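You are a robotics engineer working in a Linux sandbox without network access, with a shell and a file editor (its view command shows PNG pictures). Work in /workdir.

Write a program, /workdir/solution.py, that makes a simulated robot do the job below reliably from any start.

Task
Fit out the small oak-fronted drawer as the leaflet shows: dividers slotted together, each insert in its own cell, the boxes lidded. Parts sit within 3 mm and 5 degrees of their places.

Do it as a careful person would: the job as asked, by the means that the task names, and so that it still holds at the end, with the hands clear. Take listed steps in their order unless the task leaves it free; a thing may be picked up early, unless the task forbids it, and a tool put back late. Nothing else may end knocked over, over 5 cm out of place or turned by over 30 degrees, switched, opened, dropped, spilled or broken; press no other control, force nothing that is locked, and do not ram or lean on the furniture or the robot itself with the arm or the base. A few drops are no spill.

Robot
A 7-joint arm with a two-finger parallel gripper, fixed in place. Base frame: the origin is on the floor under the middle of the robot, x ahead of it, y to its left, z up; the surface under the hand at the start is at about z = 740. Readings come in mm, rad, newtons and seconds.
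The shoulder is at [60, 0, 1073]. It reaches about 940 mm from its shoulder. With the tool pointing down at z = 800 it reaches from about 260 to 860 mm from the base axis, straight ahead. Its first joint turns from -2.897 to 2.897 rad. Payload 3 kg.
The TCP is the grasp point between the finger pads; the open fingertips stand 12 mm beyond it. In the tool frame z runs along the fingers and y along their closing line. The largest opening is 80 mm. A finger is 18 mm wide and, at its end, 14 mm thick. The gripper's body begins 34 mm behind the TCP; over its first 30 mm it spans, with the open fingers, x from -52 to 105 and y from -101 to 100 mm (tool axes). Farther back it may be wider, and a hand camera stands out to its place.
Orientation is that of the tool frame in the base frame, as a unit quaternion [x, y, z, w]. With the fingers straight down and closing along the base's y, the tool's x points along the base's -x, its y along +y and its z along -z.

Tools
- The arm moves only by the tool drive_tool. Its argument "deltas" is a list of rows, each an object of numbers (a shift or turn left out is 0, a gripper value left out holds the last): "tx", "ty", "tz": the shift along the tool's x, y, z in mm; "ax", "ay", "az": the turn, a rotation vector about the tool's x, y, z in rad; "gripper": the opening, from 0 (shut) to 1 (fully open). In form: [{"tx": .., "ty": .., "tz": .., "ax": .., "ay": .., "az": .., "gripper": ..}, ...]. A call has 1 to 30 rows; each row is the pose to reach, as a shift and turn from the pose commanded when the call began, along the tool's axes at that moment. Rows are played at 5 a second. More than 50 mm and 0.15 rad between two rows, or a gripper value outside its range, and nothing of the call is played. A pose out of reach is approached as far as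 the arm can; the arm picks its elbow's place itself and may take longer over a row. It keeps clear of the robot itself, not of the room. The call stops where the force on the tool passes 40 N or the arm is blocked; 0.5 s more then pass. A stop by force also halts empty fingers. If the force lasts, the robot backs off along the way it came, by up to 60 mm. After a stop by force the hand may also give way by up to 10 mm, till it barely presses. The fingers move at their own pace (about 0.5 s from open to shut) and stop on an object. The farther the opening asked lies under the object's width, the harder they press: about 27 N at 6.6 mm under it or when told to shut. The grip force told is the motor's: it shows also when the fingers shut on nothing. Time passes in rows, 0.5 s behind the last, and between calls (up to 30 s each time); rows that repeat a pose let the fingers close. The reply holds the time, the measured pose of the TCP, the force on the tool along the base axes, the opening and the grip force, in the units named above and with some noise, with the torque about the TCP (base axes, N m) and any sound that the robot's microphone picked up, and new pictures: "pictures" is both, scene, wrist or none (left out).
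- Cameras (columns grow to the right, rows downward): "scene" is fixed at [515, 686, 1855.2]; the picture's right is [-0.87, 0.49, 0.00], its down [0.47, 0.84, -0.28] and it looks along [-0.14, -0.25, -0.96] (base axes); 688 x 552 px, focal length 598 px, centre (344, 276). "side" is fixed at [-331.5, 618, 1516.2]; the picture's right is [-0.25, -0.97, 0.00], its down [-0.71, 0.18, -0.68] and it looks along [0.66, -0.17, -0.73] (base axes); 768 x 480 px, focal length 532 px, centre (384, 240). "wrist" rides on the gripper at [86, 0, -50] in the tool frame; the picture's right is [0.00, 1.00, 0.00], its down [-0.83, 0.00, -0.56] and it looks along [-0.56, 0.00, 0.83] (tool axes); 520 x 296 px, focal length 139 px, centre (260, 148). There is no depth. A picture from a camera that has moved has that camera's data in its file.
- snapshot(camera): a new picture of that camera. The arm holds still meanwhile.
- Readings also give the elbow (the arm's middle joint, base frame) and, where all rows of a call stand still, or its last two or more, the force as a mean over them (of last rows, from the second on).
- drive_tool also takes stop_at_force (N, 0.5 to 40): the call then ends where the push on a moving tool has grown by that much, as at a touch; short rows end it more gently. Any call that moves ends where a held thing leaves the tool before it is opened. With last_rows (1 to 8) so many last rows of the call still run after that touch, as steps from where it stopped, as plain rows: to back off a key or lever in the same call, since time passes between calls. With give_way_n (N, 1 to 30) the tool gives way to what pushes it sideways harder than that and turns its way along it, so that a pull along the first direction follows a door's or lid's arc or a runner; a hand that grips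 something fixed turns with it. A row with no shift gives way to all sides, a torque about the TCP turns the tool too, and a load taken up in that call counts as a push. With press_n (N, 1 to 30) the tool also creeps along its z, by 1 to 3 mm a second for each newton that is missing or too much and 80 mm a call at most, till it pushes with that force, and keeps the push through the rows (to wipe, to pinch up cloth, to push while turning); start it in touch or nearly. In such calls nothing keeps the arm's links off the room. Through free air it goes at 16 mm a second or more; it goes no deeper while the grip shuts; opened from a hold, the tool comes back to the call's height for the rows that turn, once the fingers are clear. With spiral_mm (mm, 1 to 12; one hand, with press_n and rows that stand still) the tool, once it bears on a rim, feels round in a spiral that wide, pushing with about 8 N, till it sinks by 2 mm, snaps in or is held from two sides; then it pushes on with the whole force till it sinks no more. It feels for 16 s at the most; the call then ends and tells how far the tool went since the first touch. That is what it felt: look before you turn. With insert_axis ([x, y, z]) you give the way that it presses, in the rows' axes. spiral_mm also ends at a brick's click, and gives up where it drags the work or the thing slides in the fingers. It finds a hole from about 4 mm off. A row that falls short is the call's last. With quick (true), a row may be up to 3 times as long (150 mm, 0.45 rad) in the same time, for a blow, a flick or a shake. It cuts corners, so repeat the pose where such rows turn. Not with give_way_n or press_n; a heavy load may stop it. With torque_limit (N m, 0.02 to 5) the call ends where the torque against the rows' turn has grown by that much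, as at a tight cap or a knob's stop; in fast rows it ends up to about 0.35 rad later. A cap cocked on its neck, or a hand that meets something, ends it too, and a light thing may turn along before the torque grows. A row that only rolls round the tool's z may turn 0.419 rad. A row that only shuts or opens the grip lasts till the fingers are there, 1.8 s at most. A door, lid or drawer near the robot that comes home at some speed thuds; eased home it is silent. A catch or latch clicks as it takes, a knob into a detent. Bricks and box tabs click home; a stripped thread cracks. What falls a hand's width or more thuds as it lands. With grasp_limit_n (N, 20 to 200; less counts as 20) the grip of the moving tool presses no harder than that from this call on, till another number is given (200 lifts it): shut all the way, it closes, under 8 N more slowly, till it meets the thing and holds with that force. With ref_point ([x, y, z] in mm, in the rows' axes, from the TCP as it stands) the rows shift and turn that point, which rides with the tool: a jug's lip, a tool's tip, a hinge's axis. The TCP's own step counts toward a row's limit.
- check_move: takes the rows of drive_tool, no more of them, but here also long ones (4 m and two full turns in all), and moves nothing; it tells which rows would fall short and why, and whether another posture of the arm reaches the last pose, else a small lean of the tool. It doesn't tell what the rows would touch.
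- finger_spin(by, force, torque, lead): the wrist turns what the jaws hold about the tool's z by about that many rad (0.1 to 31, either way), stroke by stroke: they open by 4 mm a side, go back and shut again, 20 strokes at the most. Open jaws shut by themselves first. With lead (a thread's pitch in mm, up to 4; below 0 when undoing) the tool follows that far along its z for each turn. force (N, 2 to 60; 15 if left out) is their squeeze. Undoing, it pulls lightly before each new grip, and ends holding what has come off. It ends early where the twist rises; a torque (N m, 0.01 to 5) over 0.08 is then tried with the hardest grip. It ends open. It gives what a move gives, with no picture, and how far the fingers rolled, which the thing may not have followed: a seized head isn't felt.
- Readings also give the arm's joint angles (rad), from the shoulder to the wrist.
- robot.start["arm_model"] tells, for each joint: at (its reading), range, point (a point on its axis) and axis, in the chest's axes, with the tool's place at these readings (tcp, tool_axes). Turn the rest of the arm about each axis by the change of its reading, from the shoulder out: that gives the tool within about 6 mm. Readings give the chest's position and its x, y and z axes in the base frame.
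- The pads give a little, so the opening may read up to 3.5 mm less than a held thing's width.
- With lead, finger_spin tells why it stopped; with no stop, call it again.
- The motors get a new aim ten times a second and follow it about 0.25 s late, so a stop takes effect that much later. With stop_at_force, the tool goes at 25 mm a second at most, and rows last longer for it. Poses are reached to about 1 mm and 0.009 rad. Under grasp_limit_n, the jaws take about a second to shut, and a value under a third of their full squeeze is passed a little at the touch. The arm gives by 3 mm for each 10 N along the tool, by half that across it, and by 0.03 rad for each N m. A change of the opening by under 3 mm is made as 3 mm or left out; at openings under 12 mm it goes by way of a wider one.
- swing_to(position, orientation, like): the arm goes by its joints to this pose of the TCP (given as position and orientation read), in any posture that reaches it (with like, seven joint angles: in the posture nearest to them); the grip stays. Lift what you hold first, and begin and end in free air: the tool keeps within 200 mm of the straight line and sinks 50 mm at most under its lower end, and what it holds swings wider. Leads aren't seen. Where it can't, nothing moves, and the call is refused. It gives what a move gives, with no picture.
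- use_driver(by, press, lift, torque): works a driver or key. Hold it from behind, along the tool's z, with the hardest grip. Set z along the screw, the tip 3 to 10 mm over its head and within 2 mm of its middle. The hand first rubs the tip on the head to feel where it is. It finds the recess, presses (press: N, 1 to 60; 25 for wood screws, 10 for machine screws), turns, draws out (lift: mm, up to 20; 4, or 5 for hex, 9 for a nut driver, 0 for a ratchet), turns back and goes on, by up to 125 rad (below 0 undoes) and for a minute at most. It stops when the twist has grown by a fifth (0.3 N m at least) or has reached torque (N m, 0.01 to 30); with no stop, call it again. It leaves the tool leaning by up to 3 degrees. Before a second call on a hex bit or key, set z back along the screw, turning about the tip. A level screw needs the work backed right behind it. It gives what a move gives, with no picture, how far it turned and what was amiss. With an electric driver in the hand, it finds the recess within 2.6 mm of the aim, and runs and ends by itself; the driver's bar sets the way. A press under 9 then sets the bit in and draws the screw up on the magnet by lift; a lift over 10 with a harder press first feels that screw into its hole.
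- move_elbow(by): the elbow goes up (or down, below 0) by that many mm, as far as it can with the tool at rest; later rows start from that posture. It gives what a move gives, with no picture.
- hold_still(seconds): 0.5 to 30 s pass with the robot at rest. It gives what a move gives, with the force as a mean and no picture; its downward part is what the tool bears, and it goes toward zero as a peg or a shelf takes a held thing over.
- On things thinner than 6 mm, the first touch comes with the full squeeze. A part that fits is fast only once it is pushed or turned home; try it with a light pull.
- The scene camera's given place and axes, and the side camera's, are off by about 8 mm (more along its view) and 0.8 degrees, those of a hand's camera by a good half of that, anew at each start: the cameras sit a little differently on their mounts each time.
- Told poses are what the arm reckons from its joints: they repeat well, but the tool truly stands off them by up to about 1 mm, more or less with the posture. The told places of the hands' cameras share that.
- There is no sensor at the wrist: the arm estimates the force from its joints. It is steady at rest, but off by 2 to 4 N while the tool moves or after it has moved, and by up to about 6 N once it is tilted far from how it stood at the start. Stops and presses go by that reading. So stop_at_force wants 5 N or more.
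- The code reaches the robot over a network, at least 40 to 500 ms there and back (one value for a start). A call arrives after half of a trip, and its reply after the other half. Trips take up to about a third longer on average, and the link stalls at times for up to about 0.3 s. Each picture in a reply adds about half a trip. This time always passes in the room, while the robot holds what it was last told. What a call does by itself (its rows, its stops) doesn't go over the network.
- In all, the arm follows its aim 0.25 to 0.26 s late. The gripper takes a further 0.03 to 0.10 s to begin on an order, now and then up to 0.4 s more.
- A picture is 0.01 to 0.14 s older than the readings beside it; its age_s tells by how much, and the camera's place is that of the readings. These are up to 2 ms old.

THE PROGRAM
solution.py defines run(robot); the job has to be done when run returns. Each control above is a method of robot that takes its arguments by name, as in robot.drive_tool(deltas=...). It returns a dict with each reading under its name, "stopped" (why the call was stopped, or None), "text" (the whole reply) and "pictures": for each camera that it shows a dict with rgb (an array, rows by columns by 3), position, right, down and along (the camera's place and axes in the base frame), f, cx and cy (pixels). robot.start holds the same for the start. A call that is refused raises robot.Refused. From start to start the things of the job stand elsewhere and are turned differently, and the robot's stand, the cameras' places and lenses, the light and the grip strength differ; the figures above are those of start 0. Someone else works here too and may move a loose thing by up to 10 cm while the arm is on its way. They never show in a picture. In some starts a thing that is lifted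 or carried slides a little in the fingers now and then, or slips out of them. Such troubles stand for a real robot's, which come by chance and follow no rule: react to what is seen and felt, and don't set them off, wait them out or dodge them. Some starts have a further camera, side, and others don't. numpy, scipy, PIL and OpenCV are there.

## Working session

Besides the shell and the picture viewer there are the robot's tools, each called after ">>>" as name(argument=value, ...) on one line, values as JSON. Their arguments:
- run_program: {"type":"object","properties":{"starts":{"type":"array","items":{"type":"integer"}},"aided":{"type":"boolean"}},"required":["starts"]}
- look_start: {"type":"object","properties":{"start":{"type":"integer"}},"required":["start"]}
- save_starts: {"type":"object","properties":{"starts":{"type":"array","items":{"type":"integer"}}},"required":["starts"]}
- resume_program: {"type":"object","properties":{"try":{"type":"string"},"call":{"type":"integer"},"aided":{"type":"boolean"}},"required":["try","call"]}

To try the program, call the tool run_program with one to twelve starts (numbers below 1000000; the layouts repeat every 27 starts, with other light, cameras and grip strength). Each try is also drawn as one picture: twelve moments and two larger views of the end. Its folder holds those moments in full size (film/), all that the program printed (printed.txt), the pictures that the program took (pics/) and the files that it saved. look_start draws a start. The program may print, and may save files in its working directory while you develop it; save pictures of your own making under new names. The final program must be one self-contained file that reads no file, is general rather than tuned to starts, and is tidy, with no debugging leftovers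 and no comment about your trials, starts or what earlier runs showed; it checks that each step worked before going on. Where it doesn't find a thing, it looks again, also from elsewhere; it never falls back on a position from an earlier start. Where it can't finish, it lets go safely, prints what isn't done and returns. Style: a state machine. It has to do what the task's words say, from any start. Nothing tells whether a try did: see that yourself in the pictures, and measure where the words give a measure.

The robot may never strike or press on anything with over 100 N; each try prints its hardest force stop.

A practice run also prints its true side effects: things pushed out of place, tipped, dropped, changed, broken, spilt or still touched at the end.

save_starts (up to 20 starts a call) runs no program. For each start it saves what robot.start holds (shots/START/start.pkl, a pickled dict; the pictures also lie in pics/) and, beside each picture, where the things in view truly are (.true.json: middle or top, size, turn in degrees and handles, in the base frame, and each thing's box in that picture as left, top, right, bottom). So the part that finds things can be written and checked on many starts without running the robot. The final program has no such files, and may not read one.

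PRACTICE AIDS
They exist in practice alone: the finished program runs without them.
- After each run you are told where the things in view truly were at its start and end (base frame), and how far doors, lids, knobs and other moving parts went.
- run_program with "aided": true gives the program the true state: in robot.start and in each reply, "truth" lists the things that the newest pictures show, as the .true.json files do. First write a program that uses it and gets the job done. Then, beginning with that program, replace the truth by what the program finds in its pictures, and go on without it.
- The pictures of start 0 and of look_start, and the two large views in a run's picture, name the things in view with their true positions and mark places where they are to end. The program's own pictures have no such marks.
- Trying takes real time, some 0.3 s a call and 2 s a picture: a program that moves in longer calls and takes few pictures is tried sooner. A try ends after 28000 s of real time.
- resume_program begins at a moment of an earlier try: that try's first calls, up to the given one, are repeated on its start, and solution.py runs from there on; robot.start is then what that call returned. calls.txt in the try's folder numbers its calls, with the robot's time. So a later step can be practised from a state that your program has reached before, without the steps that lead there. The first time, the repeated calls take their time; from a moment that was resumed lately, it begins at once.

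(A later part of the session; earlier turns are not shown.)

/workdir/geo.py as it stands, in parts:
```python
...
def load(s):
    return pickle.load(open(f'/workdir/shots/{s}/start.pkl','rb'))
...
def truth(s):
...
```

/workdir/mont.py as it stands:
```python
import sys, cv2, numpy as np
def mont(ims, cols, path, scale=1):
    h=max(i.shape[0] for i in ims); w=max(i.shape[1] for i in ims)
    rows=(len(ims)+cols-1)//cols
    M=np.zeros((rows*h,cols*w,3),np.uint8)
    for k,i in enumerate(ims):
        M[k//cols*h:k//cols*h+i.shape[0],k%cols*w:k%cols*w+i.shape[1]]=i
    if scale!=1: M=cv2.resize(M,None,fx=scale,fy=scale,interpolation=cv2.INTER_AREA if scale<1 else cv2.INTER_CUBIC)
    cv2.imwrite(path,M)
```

```bash
cd /workdir; ls; cat geo.py xlib.py fit0.py; ls runs
```

```text
an1.py
an2.py
an3.py
an4.py
d0.pkl
d1.pkl
fit0.py
fit1.py
geo.py
mont.py
pics
runs
shots
solution.py
start0
v
xlib.py
import numpy as np, pickle, json, cv2
def load(s):
    return pickle.load(open(f'/workdir/shots/{s}/start.pkl','rb'))
def ray(p,u,v):
    d=np.array(p['along'])+(u-p['cx'])/p['f']*np.array(p['right'])+(v-p['cy'])/p['f']*np.array(p['down'])
    return np.array(p['position']),d/np.linalg.norm(d)
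def hit(p,u,v,z):
    o,d=ray(p,u,v); return o+d*(z-o[2])/d[2]
def tri(obs):
    A=np.zeros((3,3));b=np.zeros(3)
    for p,u,v in obs:
        o,d=ray(p,u,v);M=np.eye(3)-np.outer(d,d);A+=M;b+=M@o
    return np.linalg.solve(A,b)
def proj(p,X):
    X=np.asarray(X,float)-p['position']
    z=X@p['along']
    return np.stack([p['cx']+p['f']*(X@p['right'])/z,p['cy']+p['f']*(X@p['down'])/z],-1)
def truth(s):
    T={}
    for c in ['scene','side','wrist']:
        try:
            for t in json.load(open(f'/workdir/shots/{s}/pics/000_{c}.true.json'))['things']:
                T[(t['name'],tuple(t['centre']))]=t
        except FileNotFoundError: pass
    return list(T.values())
import numpy as np, pickle
from scipy.spatial.transform import Rotation as Rot
class Arm:
    def __init__(s,robot):
        s.r=robot; s.last=robot.start; s.sync(); s.log=[]
    def meas(s):
        return np.array(s.last['position'],float),Rot.from_quat(s.last['orientation']).as_matrix()
    def sync(s):
        s.p,s.R=s.meas()
    def go(s,p,R=None,g=None,step=45,hold=1,tag='',**kw):
        p=np.array(p,float); R=s.R if R is None else R
        d=s.R.T@(p-s.p); w=Rot.from_matrix(s.R.T@R).as_rotvec()
        n=int(max(1,np.ceil(np.linalg.norm(d)/step),np.ceil(np.linalg.norm(w)/0.14)))
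        if n+hold>30:
            s.go(s.p+s.R@d/2,s.R@Rot.from_rotvec(w/2).as_matrix(),g,step,0); return s.go(p,R,g,step,hold,tag,**kw)
        rows=[]
        for k in list(range(1,n+1))+[n]*hold:
            a=k/n; row=dict(zip(['tx','ty','tz','ax','ay','az'],map(float,np.r_[d*a,w*a])))
            if g is not None: row['gripper']=g
            rows.append(row)
        s.last=s.r.drive_tool(deltas=rows,**kw); s.p,s.R=p,R
        mp,mR=s.meas()
        if 0: print(tag,'t',s.last['t'],'to',p.round(1),'err',(mp-p).round(1),Rot.from_matrix(mR@R.T).as_rotvec().round(4),'F',s.last['contact_force'],'gap',s.last['finger_gap'],s.last['grip_force'],s.last['stopped'])
        if s.last['stopped'] or np.linalg.norm(mp-p)>4: print(s.last['text']); s.sync()
        s.last["cmd"]=(p,R); s.log.append((tag,s.last))
        return s.last
    def save(s):
        pickle.dump([(t,dict(l)) for t,l in s.log],open('log.pkl','wb'))
def down(yaw,tilt=0.0):
    """tool -x points along yaw (deg); tilt (deg) leans the fingers toward -x"""
    R=Rot.from_euler('z',yaw,degrees=True).as_matrix()@np.diag([-1.,1,-1])
    return R@Rot.from_euler('y',-tilt,degrees=True).as_matrix()
CAM=np.array([86,0,-50.])

def swing(a,p,R,like=None):
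    k={} if like is None else dict(like=like)
    a.last=a.r.swing_to(position=list(map(float,p)),orientation=list(map(float,Rot.from_matrix(R).as_quat())),**k); a.sync(); print('swing',a.last['t'],a.last['stopped'],a.last['joint angles'])
# offline: parametric edge fit
import numpy as np, cv2, pickle
from scipy.spatial.transform import Rotation as Rot
from scipy.optimize import least_squares
from mont import mont
np.set_printoptions(precision=3,suppress=True,linewidth=200)
class V:
    def __init__(s,l):
        p=l['pictures']['wrist']; s.rgb=p['rgb']; s.img=cv2.GaussianBlur(p['rgb'].astype(np.float32),(0,0),0.6)
        s.R0=Rot.from_matrix(np.c_[p['right'],p['down'],p['along']]).as_matrix(); s.p0=np.array(p['position']); s.f=p['f']; s.c=np.array([p['cx'],p['cy']])
        s.tp=np.array(l['position']); s.tR=Rot.from_quat(l['orientation']).as_matrix(); s.gap=l['finger_gap']
    def pose(s,m):
        return s.p0+s.R0@m[:3], s.R0@Rot.from_rotvec(m[3:6]/1000).as_matrix()
    def proj(s,X,m):
        p,R=s.pose(m); Y=(X-p)@R; z=np.maximum(Y[:,2:],1e-3); xy=Y[:,:2]/z
        if len(m)>6: xy=xy*(1+m[6]/1000+m[7]/1000*(xy**2).sum(1,keepdims=True))
        return s.c-0.5+s.f*xy
def seg(a,b,step=4,trim=2.5):
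    a=np.array(a,float);b=np.array(b,float);L=np.linalg.norm(b-a)
    return a,b
def blocked(o,P,boxes):
    B=np.array(boxes,float); lo=B[:,0::2]+.15; hi=B[:,1::2]-.15
    d=o-P; d=np.where(np.abs(d)<1e-9,1e-9,d)
    t1=(lo[None]-P[:,None])/d[:,None]; t2=(hi[None]-P[:,None])/d[:,None]
    tn=np.minimum(t1,t2).max(2); tf=np.maximum(t1,t2).min(2)
    return ((tf>np.maximum(tn,0))&(tn<1)).any(1)
def handboxes(g):
    h=g/2
    return [[-13,13,h-3,h+18,-10,15],[-13,13,-h-18,-h+3,-10,15],[-14,14,h-1,h+30,-40,-6],[-14,14,-h-30,-h+1,-40,-6],[-25,25,-108,108,-120,-31]]
def measure(v,uv,n,R,pol):
    t=np.c_[-n[:,1],n[:,0]]; s=np.arange(-R-1,R+1.01,.25)
    prof=0
    for k in (-1,0,1):
        q=(uv[:,None]+s[None,:,None]*n[:,None]+k*t[:,None]).astype(np.float32)
        prof=prof+cv2.remap(v.img,q[...,0],q[...,1],cv2.INTER_CUBIC,borderMode=cv2.BORDER_REPLICATE)/3
    g=prof[:,4:]-prof[:,:-4]; s=s[2:-2]; mag=np.sqrt((g**2).mean(2)); sg=g.sum(2)*pol[:,None]
    mag=np.where(sg<0,0,mag)
    pk=np.zeros_like(mag); pk[:,1:-1]=mag[:,1:-1]*((mag[:,1:-1]>=mag[:,2:])&(mag[:,1:-1]>=mag[:,:-2]))
    k=np.clip((pk*np.exp(-.5*(s/(R*.6))**2)).argmax(1),1,len(s)-2); i=np.arange(len(k))
    a,b,c=mag[i,k-1],mag[i,k],mag[i,k+1]
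    off=s[k]+.25*np.clip(.5*(a-c)/np.minimum(a-2*b+c,-1e-6),-1,1)
    return off,pk[i,k]
def run_fit(views,model,P,free,m,Rs=(5,4,3,2,1.5,1.5),mfree=6):
    """model(P)-> pts(N,3) local, tang, pol, name, boxes; P has x,y,yaw"""
    def world(P):
        pts,tg,side,names,boxes=model(P); R=Rot.from_euler('z',P['yaw'],degrees=True).as_matrix(); o=np.array([P['x'],P['y'],740+P.get('dz',0)])
        return pts@R.T+o,tg@R.T,side@R.T,names,pts,boxes,R,o
    for Rr in Rs:
        X,T,S,names,pts,boxes,R,o=world(P); obs=[]
        for v in views:
            cp,cR=v.pose(m); uv=v.proj(X,m); t=v.proj(X+T*.5,m)-uv; ln=np.linalg.norm(t,axis=1); t/=ln[:,None]+1e-9
            ok=((X-cp)@cR[:,2]>30)&(uv[:,0]>6)&(uv[:,0]<513)&(uv[:,1]>6)&(uv[:,1]<290)&(ln>.08)
            ok&=~blocked(R.T@(cp-o),pts,boxes)&~blocked(v.tR.T@(cp-v.tp),(X-v.tp)@v.tR,handboxes(v.gap))
            i=np.nonzero(ok)[0]
            if len(i)==0: continue
            n=np.c_[-t[i,1],t[i,0]]; pol=np.sign(np.round(((v.proj(X[i]+S[i]*.5,m)-uv[i])*n).sum(1),6))
            off,st=measure(v,uv[i],n,Rr,pol); g=st>3
            obs.append((v,i[g],uv[i][g]+off[g,None]*n[g],n[g],np.minimum(st[g]/12,1)))
        def res(x):
            Q=dict(P); Q.update(zip(free,x[mfree:])); X=world(Q)[0]; mm=np.r_[x[:mfree],m[mfree:]]
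            return np.concatenate([((v.proj(X[i],mm)-q)*n).sum(1)*w for v,i,q,n,w in obs])
        x0=np.r_[m[:mfree],[P[k] for k in free]]
        r=least_squares(lambda x:np.r_[res(x),(x-x0)*.01],x0,loss='cauchy',f_scale=max(.25,Rr*.15),max_nfev=15)
        m=np.r_[r.x[:mfree],m[mfree:]]; P.update(zip(free,r.x[mfree:])); e=res(r.x)
    print('n',len(e),'med',np.median(np.abs(e)),'m',m); print({k:round(float(P[k]),2) for k in P})
    nm=np.concatenate([names[i] for v,i,q,n,w in obs])
    print({k:(int((nm==k).sum()),round(float(np.median(np.abs(e[nm==k]))),2)) for k in map(str,sorted(set(nm)))})
    return P,m,obs,world(P)[0]
def draw(obs,X,m,path,k=3,cols=2,crop=None):
    ims=[]
    for v,i,q,n,w in obs:
        im=cv2.resize(v.rgb[...,::-1].copy(),None,fx=k,fy=k,interpolation=cv2.INTER_CUBIC); uv=v.proj(X[i],m)
        for a,b in zip(uv,q):
            cv2.circle(im,tuple(((a+.5)*k-.5).round().astype(int)),1,(0,255,0) if np.linalg.norm(a-b)<.5 else (0,0,255),-1)
        if crop:
            c=np.clip((uv.mean(0)*k).astype(int),crop,np.array(im.shape[1::-1])-crop); im=im[c[1]-crop:c[1]+crop,c[0]-crop:c[0]+crop]
        ims.append(im[::-1,::-1])
    mont(ims,cols,path)
class M:
    def __init__(s): s.P=[];s.T=[];s.S=[];s.N=[];s.B=[]
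    def line(s,a,b,n,name,side=(0,0,0),trim=2.):
        a=np.array(a,float);b=np.array(b,float);t=(b-a)/np.linalg.norm(b-a)
        s.P.append(np.linspace(a+t*trim,b-t*trim,n)); s.T.append(np.tile(t,(n,1))); s.S.append(np.tile(side,(n,1))); s.N+=[name]*n
    def ring(s,c,r,n,name):
        a=np.arange(n)*2*np.pi/n; s.P.append(np.c_[np.cos(a)*r,np.sin(a)*r,0*a]+c); s.T.append(np.c_[-np.sin(a),np.cos(a),0*a]); s.S.append(np.zeros((n,3))); s.N+=[name]*n
    def sq(s,h,z,n,name):
        for a,b in [((-h,-h),(h,-h)),((h,-h),(h,h)),((h,h),(-h,h)),((-h,h),(-h,-h))]: s.line((*a,z),(*b,z),n,name)
    def out(s): return np.vstack(s.P),np.vstack(s.T),np.vstack(s.S).astype(float),np.array(s.N),s.B
def drawer(P):
    a,b,w,H,F,pw,pt,pH,g,pitch=[P[k] for k in 'a b w H F pw pt pH g pitch'.split()]; m=M(); g=g/2
    us=np.array([-1,0,1])*pitch; vs=np.array([-.5,.5])*pitch; gd=P['gd']
    for s in (-1,1):
        e=np.r_[-a,np.c_[us-g,us+g].ravel(),a].reshape(-1,2)
        for u0,u1 in e: m.line((u0,s*b,H),(u1,s*b,H),8,'itop',(0,s,0)); m.line((u0,s*b,F),(u1,s*b,F),8,'floor'); m.B.append([u0,u1,*sorted([s*b,s*(b+w)]),0,H])
        e=np.r_[-b,np.c_[vs-g,vs+g].ravel(),b].reshape(-1,2)
        for v0,v1 in e: m.line((s*a,v0,H),(s*a,v1,H),8,'itop',(s,0,0)); m.line((s*a,v0,F),(s*a,v1,F),8,'floor'); m.B.append([*sorted([s*a,s*(a+w)]),v0,v1,0,H])
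        for u in us:
            for k in (-1,1): m.line((u+k*g,s*b,F+5),(u+k*g,s*b,H),8,'groove',(k,0,0))
        for v in vs:
            for k in (-1,1): m.line((s*a,v+k*g,F+5),(s*a,v+k*g,H),8,'groove',(0,k,0))
        m.line((s*(a+w),-b-w,H),(s*(a+w),b+w,H),30,'otop')
        m.B+=[[-a-w,a+w,*sorted([s*(b+gd),s*(b+w)]),0,H],[*sorted([s*(a+gd),s*(a+w)]),-b-w,b+w,0,H]]
        m.line((s*pw,-b-w,pH),(s*pw,-b-w-pt,pH),4,'pend'); m.line((s*pw,-b-w,10),(s*pw,-b-w,pH),10,'pvert'); m.line((s*pw,-b-w-pt,10),(s*pw,-b-w-pt,pH),10,'pvert')
    m.line((-a-w,b+w,H),(a+w,b+w,H),40,'otop'); m.line((-a-w,-b-w,H),(a+w,-b-w,H),40,'pjoin')
    m.line((-pw,-b-w,pH),(pw,-b-w,pH),40,'ptop'); m.line((-pw,-b-w-pt,pH),(pw,-b-w-pt,pH),40,'ptop')
    m.B.append([-pw,pw,-b-w-pt,-b-w,0,pH])
    return m.out()
if __name__=='__main__':
    L4=pickle.load(open('runs/004_start0/log.pkl','rb')); L5=pickle.load(open('runs/005_start0/log.pkl','rb'))
    views=[V(l) for t,l in L4[12:16]]+[V(l) for t,l in L5 if t=='drawer']
    from geo import hit
    p=L4[14][1]['pictures']['wrist']
    c=[hit(p,520-u/1.726,296-(v-511)/1.726,806) for u,v in [(202,876),(630,876)]]; print(c)
    c0=(c[0]+c[1])/2+96*np.array([.707,.707,0])
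    P=dict(x=c0[0],y=c0[1],yaw=-45,a=129,b=96,w=12,H=66,F=6,pw=156,pt=18,pH=94,g=7,pitch=66,gd=4)
    P,m,obs,X=run_fit(views,drawer,P,['x','y','yaw'],np.zeros(8),Rs=(8,6,4,3))
    P,m,obs,X=run_fit(views,drawer,P,[k for k in P if k!='gd'],m,Rs=(4,3,2,2,1.5))
    draw(obs[1:4]+obs[9:12],X,m,'v/a.png',k=2)
    P,m,obs,X=run_fit(views,drawer,P,[k for k in P if k!='gd'],m,Rs=(2,1.5),mfree=8)
    pickle.dump((P,m),open('d0.pkl','wb'))
003_start16
004_start0
005_start0
006_start0
007_start0
007_start1
007_start10
007_start14
007_start3
007_start5
007_start8
008_start0
009_start0
```

View /workdir/start0/pics/000_scene.png

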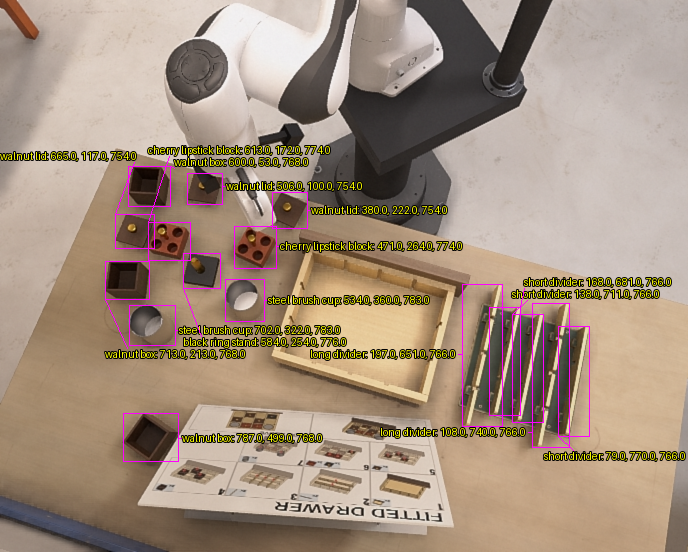

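```bash
cd /workdir; cat mont.py fit1.py; python3 -c "
import pickle,numpy as np
from mont import mont
L=pickle.load(open('runs/007_start3/log.pkl','rb'))
print([ (t if isinstance(t,str) else type(t)) for t,l in L])
print(L[0][1].keys()); print(L[1][1].keys()); print(L[1][1]['text']); print(L[0][1]['arm_model']); print(L[1][1]['truth'][:2])
mont([l['pictures']['wrist']['rgb'][::-1,::-1,::-1] for t,l in L if 'wrist' in l['pictures']],3,'v/a.png')
"
```

```text
import sys, cv2, numpy as np
def mont(ims, cols, path, scale=1):
    h=max(i.shape[0] for i in ims); w=max(i.shape[1] for i in ims)
    rows=(len(ims)+cols-1)//cols
    M=np.zeros((rows*h,cols*w,3),np.uint8)
    for k,i in enumerate(ims):
        M[k//cols*h:k//cols*h+i.shape[0],k%cols*w:k%cols*w+i.shape[1]]=i
    if scale!=1: M=cv2.resize(M,None,fx=scale,fy=scale,interpolation=cv2.INTER_AREA if scale<1 else cv2.INTER_CUBIC)
    cv2.imwrite(path,M)
from fit0 import *
import geo
am=geo.load(0)['arm_model']; CH=np.array([0,0,1073.])
def fk(q):
    R=np.eye(3); t=np.zeros(3); ax=[]; pt=[]
    for k in range(7):
        a=R@np.array(am['axis'][k]); a/=np.linalg.norm(a); p=R@(np.array(am['point'][k])+CH)+t; ax.append(a); pt.append(p)
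        Q=Rot.from_rotvec(a*(q[k]-am['at'][k])).as_matrix(); R=Q@R; t=Q@(t-p)+p
    return R@(np.array(am['tcp'])+CH)+t,R@np.array(am['tool_axes']).T,np.array(ax),np.array(pt)
L4=pickle.load(open('runs/004_start0/log.pkl','rb')); L5=pickle.load(open('runs/005_start0/log.pkl','rb'))
logs=[l for t,l in L4[12:16]]+[l for t,l in L5 if t=='drawer']
for l in logs[:6]:
    p,R,_,_=fk(l['joint angles']); print(p-l['position'],Rot.from_matrix(R@Rot.from_quat(l['orientation']).as_matrix().T).as_rotvec()*1000)
class VV(V):
    def __init__(s,l,k):
        super().__init__(l); s.k=k; _,_,s.ax,s.pt=fk(l['joint angles'])
class Vfree(VV):
    def pose(s,m):
        d=m[8+6*s.k:14+6*s.k]; return s.p0+d[:3], Rot.from_rotvec(d[3:]/1000).as_matrix()@s.R0
class Vj(VV):
    def pose(s,m):
        p,R=V.pose(s,m); dq=m[8:15]/1000
        return p+dq@np.cross(s.ax,p-s.pt),Rot.from_rotvec(dq@s.ax).as_matrix()@R
if __name__=='__main__':
    P,m=pickle.load(open('d0.pkl','rb')); m[6:]=0
    views=[Vj(l,k) for k,l in enumerate(logs)]
    P,m,obs,X=run_fit(views,drawer,P,[k for k in P if k!='gd'],np.r_[m,np.zeros(7)],Rs=(3,2,2,1.5),mfree=15)
    pickle.dump((P,m),open('d1.pkl','wb'))
    views2=[Vfree(l,k) for k,l in enumerate(logs)]
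    m2=np.zeros(8+6*len(views))
    for v in views:
        p,R=v.pose(m); m2[8+6*v.k:14+6*v.k]=np.r_[p-v.p0,Rot.from_matrix(R@v.R0.T).as_rotvec()*1000]
    m20=m2.copy()
    P,m2,obs,X=run_fit(views2,drawer,P,[k for k in P if k not in('gd','x','y','yaw','pitch','H')],m2,Rs=(2,1.5),mfree=len(m2))
    print((m2-m20)[8:].reshape(-1,6))
['start', 'over', 'rack', 'cal', 'cal', 'cal', 'cal', 'cal', 'parts', 'parts', 'parts']
dict_keys(['stopped', 'text', 't', 'position', 'orientation', 'contact_force', 'ft_torque', 'finger_gap', 'grip_force', 'joint angles', 'elbow', 'chest position', 'chest axes', 'truth', 'pictures', 'arm_model'])
dict_keys(['stopped', 'text', 't', 'position', 'orientation', 'contact_force', 'ft_torque', 'finger_gap', 'grip_force', 'joint angles', 'elbow', "joints allow a turn about the tool's z of", 'chest position', 'chest axes', 'truth', 'pictures'])
t: 2.2
position: [426.0, 426.3, 993.0]
orientation: [-0.378, 0.91, -0.065, -0.16]
contact_force: [0.3, 0.0, 0.4]
ft_torque: [-0.17, 0.08, 0.07]
finger_gap: 80.1
grip_force: 0.1
joint angles: [0.951, 0.323, -0.108, 1.796, 0.058, 1.372, 0.035]
elbow: [171.0, 140.0, 1347.1]
joints allow a turn about the tool's z of: [2.094, -3.84]
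chest position: [0.0, -0.1, 1073.2]
chest axes: [[1.0, -0.0001, 0.0], [0.0001, 1.0, 0.0], [0.0, 0.0, 1.0]]
{'at': [1.1322, -0.16336, 0.00192, 2.25392, -0.00122, 1.05331, 1.13237], 'range': [[-2.86234, 2.86234], [-1.72788, 1.72788], [-2.86234, 2.86234], [0.10472, 3.03687], [-2.86234, 2.86234], [-0.57596, 3.12414], [-3.64774, 2.07694]], 'point': [[60.0, 0.0, 0.0], [60.0, 0.0, 0.0], [38.2, -46.5, 311.8], [72.6, 27.2, 325.2], [230.9, 366.3, 206.1], [230.9, 366.3, 206.1], [268.2, 445.8, 98.9]], 'axis': [[0.0, 0.0, 1.0], [-0.9053, 0.4247, 0.0], [-0.0691, -0.1473, 0.9867], [-0.9061, 0.423, -0.0003], [0.3673, 0.7864, -0.4967], [-0.9064, 0.4224, -0.0014], [0.0004, -0.0027, -1.0]], 'slides': [False, False, False, False, False, False, False], 'tcp': [268.2, 445.5, -1.1], 'tool_axes': [[-1.0, -0.0024, -0.0003], [-0.0024, 1.0, -0.0027], [0.0004, -0.0027, -1.0]]}
[{'name': 'long divider', 'centre': [179.0, 670.0, 766.0], 'size': [265.0, 6.0, 40.0], 'yaw': 45.0, 'tilt': 0, 'foot_top_z': [746.0, 786.0]}, {'name': 'long divider', 'centre': [268.0, 580.0, 766.0], 'size': [265.0, 6.0, 40.0], 'yaw': 45.0, 'tilt': 0, 'foot_top_z': [746.0, 786.0]}]
```

View /workdir/v/a.png

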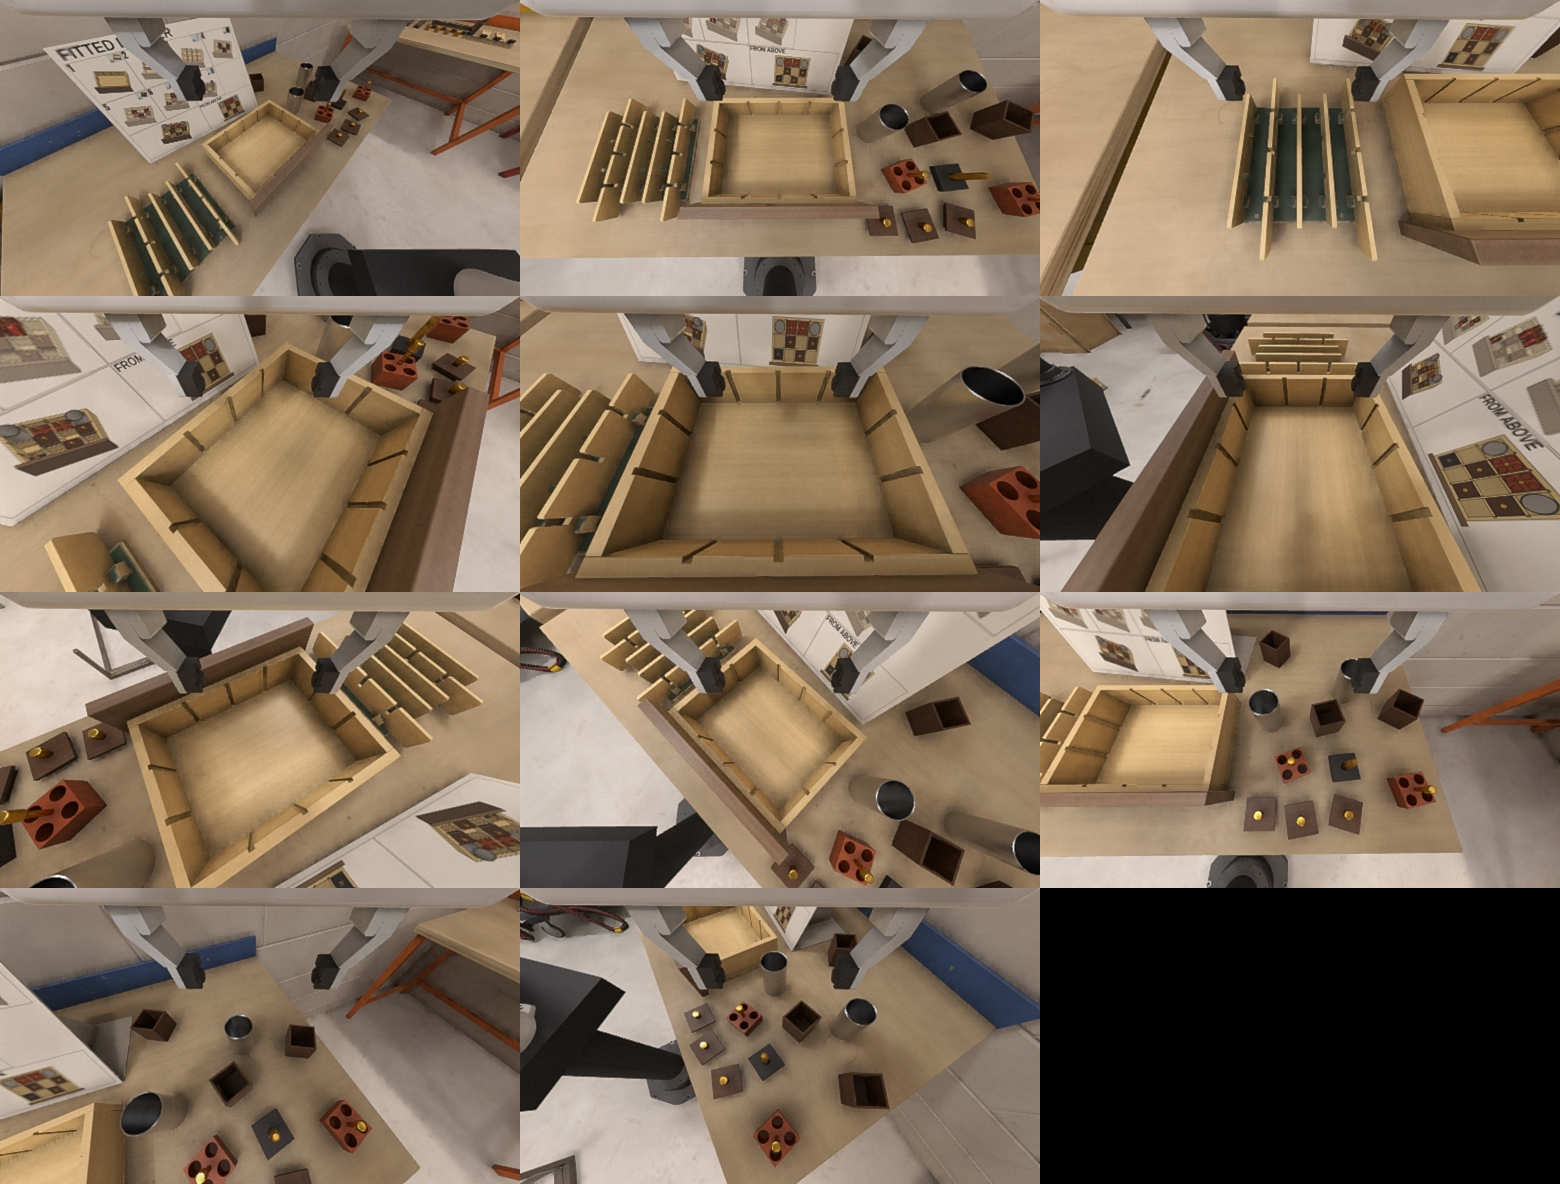

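```bash
cd /workdir; python3 -c "
import pickle,numpy as np,geo
from mont import mont
ims=[]
for s in range(27):
    S=geo.load(s); T=geo.truth(s)
    d=[t for t in T if 'divider' in t['name']]
    c=np.mean([t['centre'] for t in d],0) if d else None
    print(s,list(S['pictures']),np.round(S['position']),len(T),len(d),None if c is None else c.round(),d[0]['yaw'] if d else None, np.round(S['pictures']['scene']['position']))
    ims.append(S['pictures']['scene']['rgb'][...,::-1])
mont(ims,6,'v/a.png',.45)
"
```

```text
0 ['scene', 'wrist', 'side'] [ 453.  264. 1026.] 16 5 [138. 711. 766.] 45.0 [ 515.  686. 1855.]
1 ['scene', 'wrist', 'side'] [4.080e+02 1.000e+00 1.038e+03] 16 5 [ 67. 640. 766.] 45.0 [  82.  145. 1841.]
2 ['scene', 'wrist', 'side'] [ 408.  -58. 1094.] 16 5 [138. 569. 766.] 45.0 [ 368.  448. 1888.]
3 ['scene', 'wrist', 'side'] [ 268.  446. 1072.] 16 5 [209. 640. 766.] 45.0 [ 258.  520. 1867.]
4 ['scene', 'wrist', 'side'] [  75.  502. 1027.] 16 5 [138. 640. 766.] 45.0 [ 215.  198. 1862.]
5 ['scene', 'wrist', 'side'] [ 378.  260. 1066.] 16 5 [ 67. 711. 766.] 45.0 [ 481.  763. 1835.]
6 ['scene', 'wrist', 'side'] [  40.  519. 1040.] 16 5 [ 67. 711. 766.] 45.0 [ 276.   83. 1826.]
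7 ['scene', 'wrist', 'side'] [ 393.  -11. 1097.] 16 5 [209. 711. 766.] 45.0 [ 568.   22. 1824.]
8 ['scene', 'wrist', 'side'] [ 238.  427. 1079.] 16 5 [279. 569. 766.] 45.0 [ 536.    3. 1860.]
9 ['scene', 'wrist', 'side'] [ 288.  458. 1046.] 16 5 [ 67. 711. 766.] 45.0 [ 263.  654. 2223.]
10 ['scene', 'wrist', 'side'] [ 344. -187. 1043.] 16 5 [600. 205. 766.] 0.0 [ 388. -174. 1888.]
11 ['scene', 'wrist', 'side'] [ 494.  -15. 1011.] 16 5 [138. 569. 766.] 45.0 [-1.000e+00  2.820e+02  1.837e+03]
12 ['scene', 'wrist', 'side'] [ 193.  346. 1008.] 16 5 [138. 711. 766.] 45.0 [ 318.  217. 1868.]
13 ['scene', 'wrist', 'side'] [ 234.  335. 1017.] 16 5 [244. 605. 766.] 45.0 [ 190.  124. 2187.]
14 ['scene', 'wrist', 'side'] [ 380.  411. 1045.] 16 5 [ 67. 711. 766.] 45.0 [ 678.  558. 2202.]
15 ['scene', 'wrist', 'side'] [ 406.  221. 1080.] 16 5 [315. 605. 766.] 45.0 [ 513.  218. 1934.]
16 ['scene', 'wrist', 'side'] [ 180.  362. 1087.] 16 5 [279. 569. 766.] 45.0 [ 340.  114. 1850.]
17 ['scene', 'wrist', 'side'] [ 172.  508. 1042.] 16 5 [ 67. 711. 766.] 45.0 [  57.  319. 1848.]
18 ['scene', 'wrist', 'side'] [ 518.   -0. 1027.] 16 5 [138. 640. 766.] 45.0 [  85.  355. 1830.]
19 ['scene', 'wrist', 'side'] [ 488.  210. 1017.] 16 5 [138. 711. 766.] 45.0 [ 630.  426. 2218.]
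20 ['scene', 'wrist', 'side'] [ 384.  242. 1006.] 16 5 [209. 640. 766.] 45.0 [ 358.  160. 1872.]
21 ['scene', 'wrist', 'side'] [ 430.  -42. 1110.] 16 5 [279. 569. 766.] 45.0 [ 565.  307. 1904.]
22 ['scene', 'wrist', 'side'] [ 495.   22. 1021.] 16 5 [138. 711. 766.] 45.0 [  36.  486. 1819.]
23 ['scene', 'wrist', 'side'] [ 446.  151. 1002.] 16 5 [138. 711. 766.] 45.0 [ 269.  282. 1871.]
24 ['scene', 'wrist', 'side'] [ 416.  241. 1033.] 16 5 [138. 711. 766.] 45.0 [ 505.  462. 1857.]
25 ['scene', 'wrist', 'side'] [ 410.  360. 1089.] 16 5 [209. 711. 766.] 45.0 [ 163.   39. 2134.]
26 ['scene', 'wrist', 'side'] [ 403.  373. 1029.] 16 5 [244. 605. 766.] 45.0 [ 287.  255. 1869.]
```

View /workdir/v/a.png

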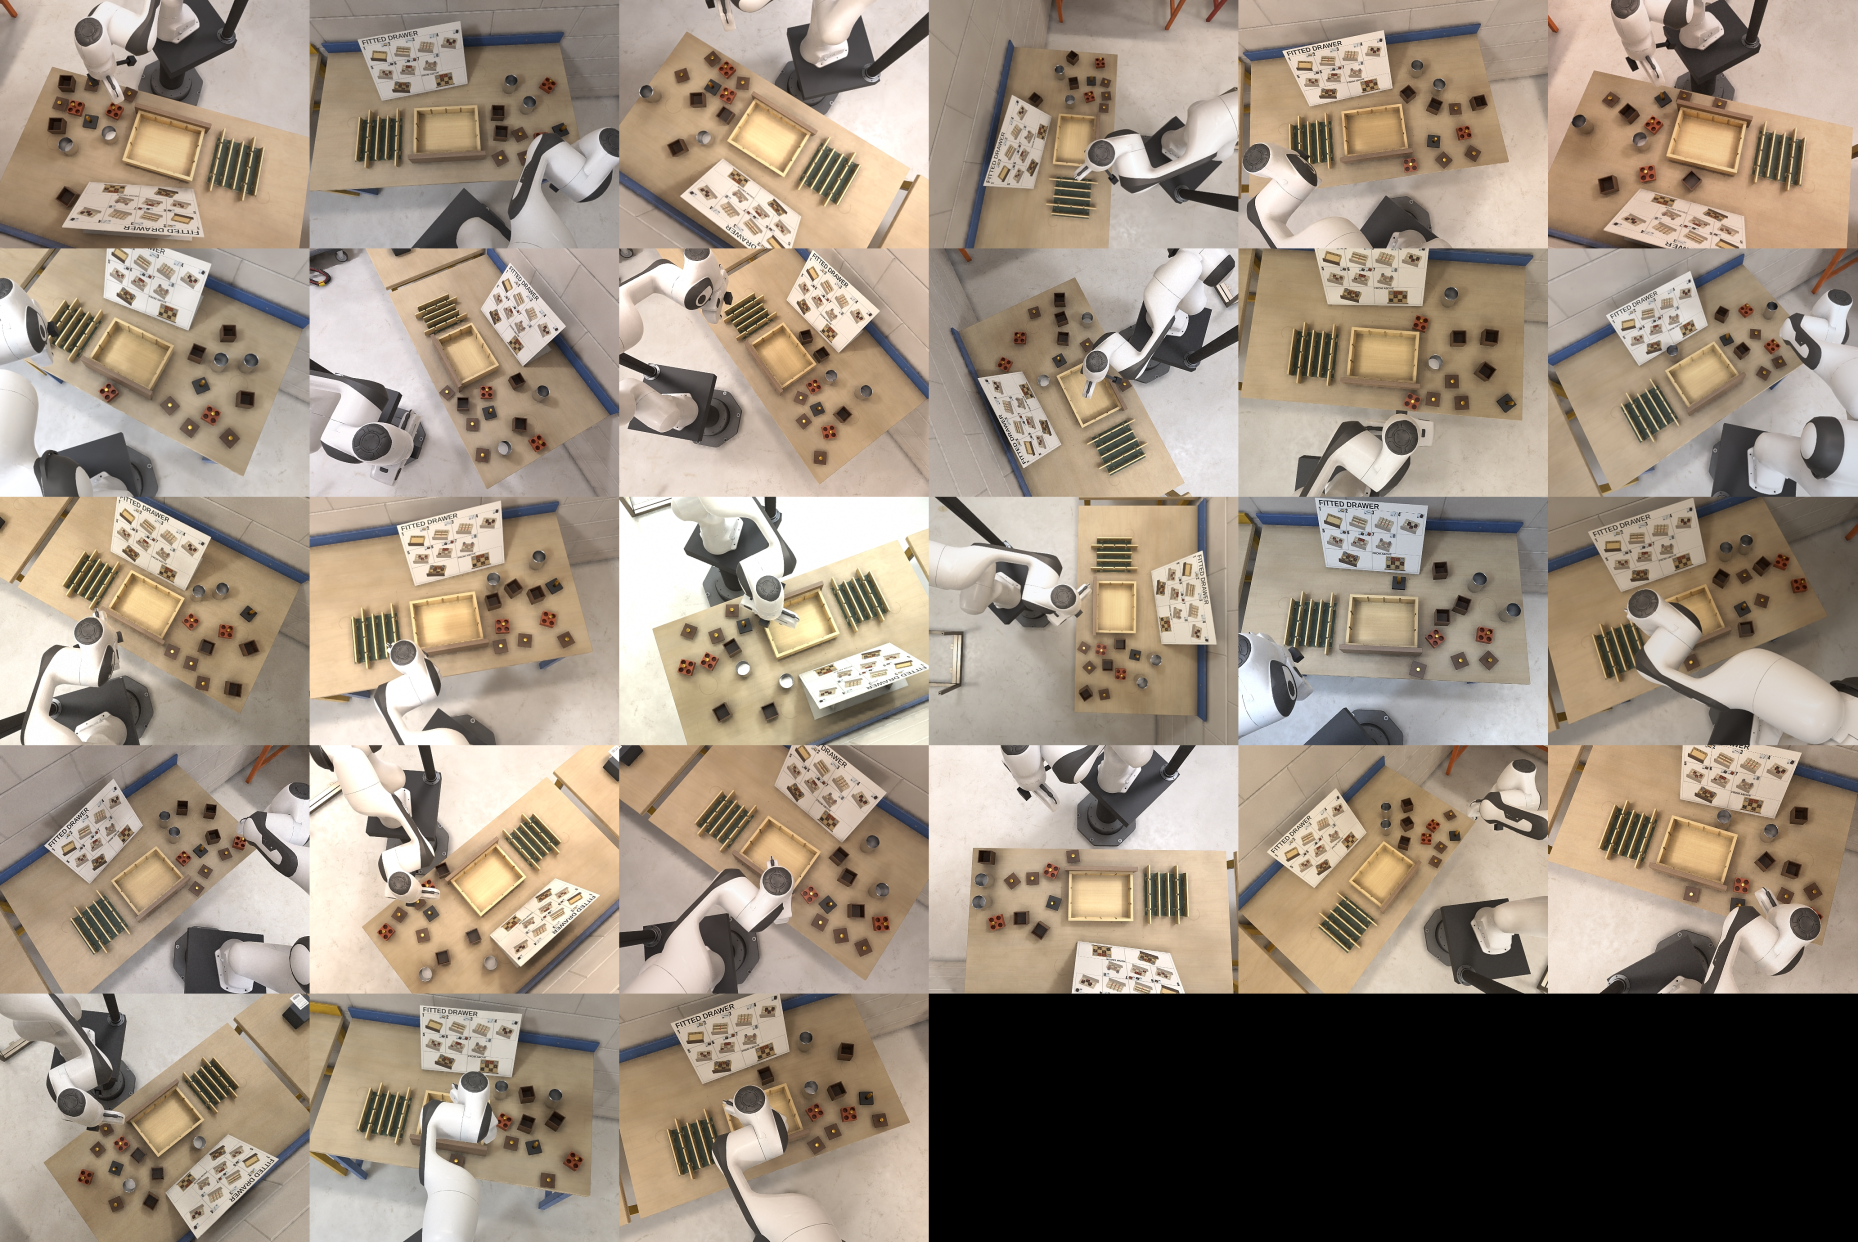

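```bash
cd /workdir; python3 -c "
import pickle,numpy as np
from mont import mont
L=pickle.load(open('runs/005_start0/log.pkl','rb'))
print([(i,t,np.round(l['position']).tolist()) for i,(t,l) in enumerate(L)])
mont([l['pictures']['wrist']['rgb'][::-1,::-1,::-1] for t,l in L if 'wrist' in l['pictures'] and t in('rack','part')],3,'v/a.png',1.2)
"
```

```text
[(0, 'drawer', [402.0, 479.0, 910.0]), (1, 'drawer', [392.0, 470.0, 890.0]), (2, 'drawer', [397.0, 474.0, 880.0]), (3, 'drawer', [405.0, 463.0, 890.0]), (4, 'drawer', [397.0, 451.0, 888.0]), (5, 'drawer', [404.0, 444.0, 880.0]), (6, 'drawer', [385.0, 443.0, 910.0]), (7, 'drawer', [372.0, 440.0, 908.0]), (8, 'drawer', [372.0, 442.0, 904.0]), (9, 'drawer', [406.0, 444.0, 959.0]), (10, 'drawer', [390.0, 483.0, 965.0]), (11, 'drawer', [353.0, 475.0, 920.0]), (12, 'drawer', [358.0, 475.0, 910.0]), (13, 'drawer', [374.0, 482.0, 922.0]), (14, 'rack', [63.0, 608.0, 944.0]), (15, 'rack', [68.0, 621.0, 876.0]), (16, 'rack', [46.0, 621.0, 864.0]), (17, 'rack', [54.0, 635.0, 884.0]), (18, 'rack', [87.0, 616.0, 902.0]), (19, 'rack', [82.0, 600.0, 895.0]), (20, '', [315.0, 344.0, 1056.0]), (21, 'part', [535.0, 312.0, 892.0]), (22, 'part', [536.0, 314.0, 883.0]), (23, 'part', [536.0, 314.0, 882.0]), (24, 'part', [536.0, 314.0, 882.0]), (25, 'part', [643.0, 343.0, 906.0]), (26, 'part', [645.0, 345.0, 896.0]), (27, 'part', [645.0, 345.0, 896.0]), (28, 'part', [645.0, 345.0, 896.0]), (29, 'part', [629.0, 174.0, 872.0]), (30, 'part', [630.0, 176.0, 863.0]), (31, 'part', [629.0, 176.0, 863.0]), (32, 'part', [630.0, 176.0, 863.0]), (33, 'part', [733.0, 165.0, 879.0]), (34, 'part', [734.0, 166.0, 869.0]), (35, 'part', [734.0, 167.0, 869.0]), (36, 'part', [734.0, 166.0, 869.0]), (37, 'lidside', [625.0, 157.0, 813.0]), (38, 'lidside', [627.0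, 164.0, 796.0]), (39, '', [522.0, 115.0, 976.0]), (40, 'hand', [472.0, 609.0, 1412.0]), (41, 'hand', [472.0, 609.0, 1412.0]), (42, 'hand', [472.0, 609.0, 1412.0]), (43, 'hand', [472.0, 609.0, 1413.0]), (44, 'hand', [472.0, 609.0, 1413.0]), (45, 'hand', [472.0, 609.0, 1413.0])]
```

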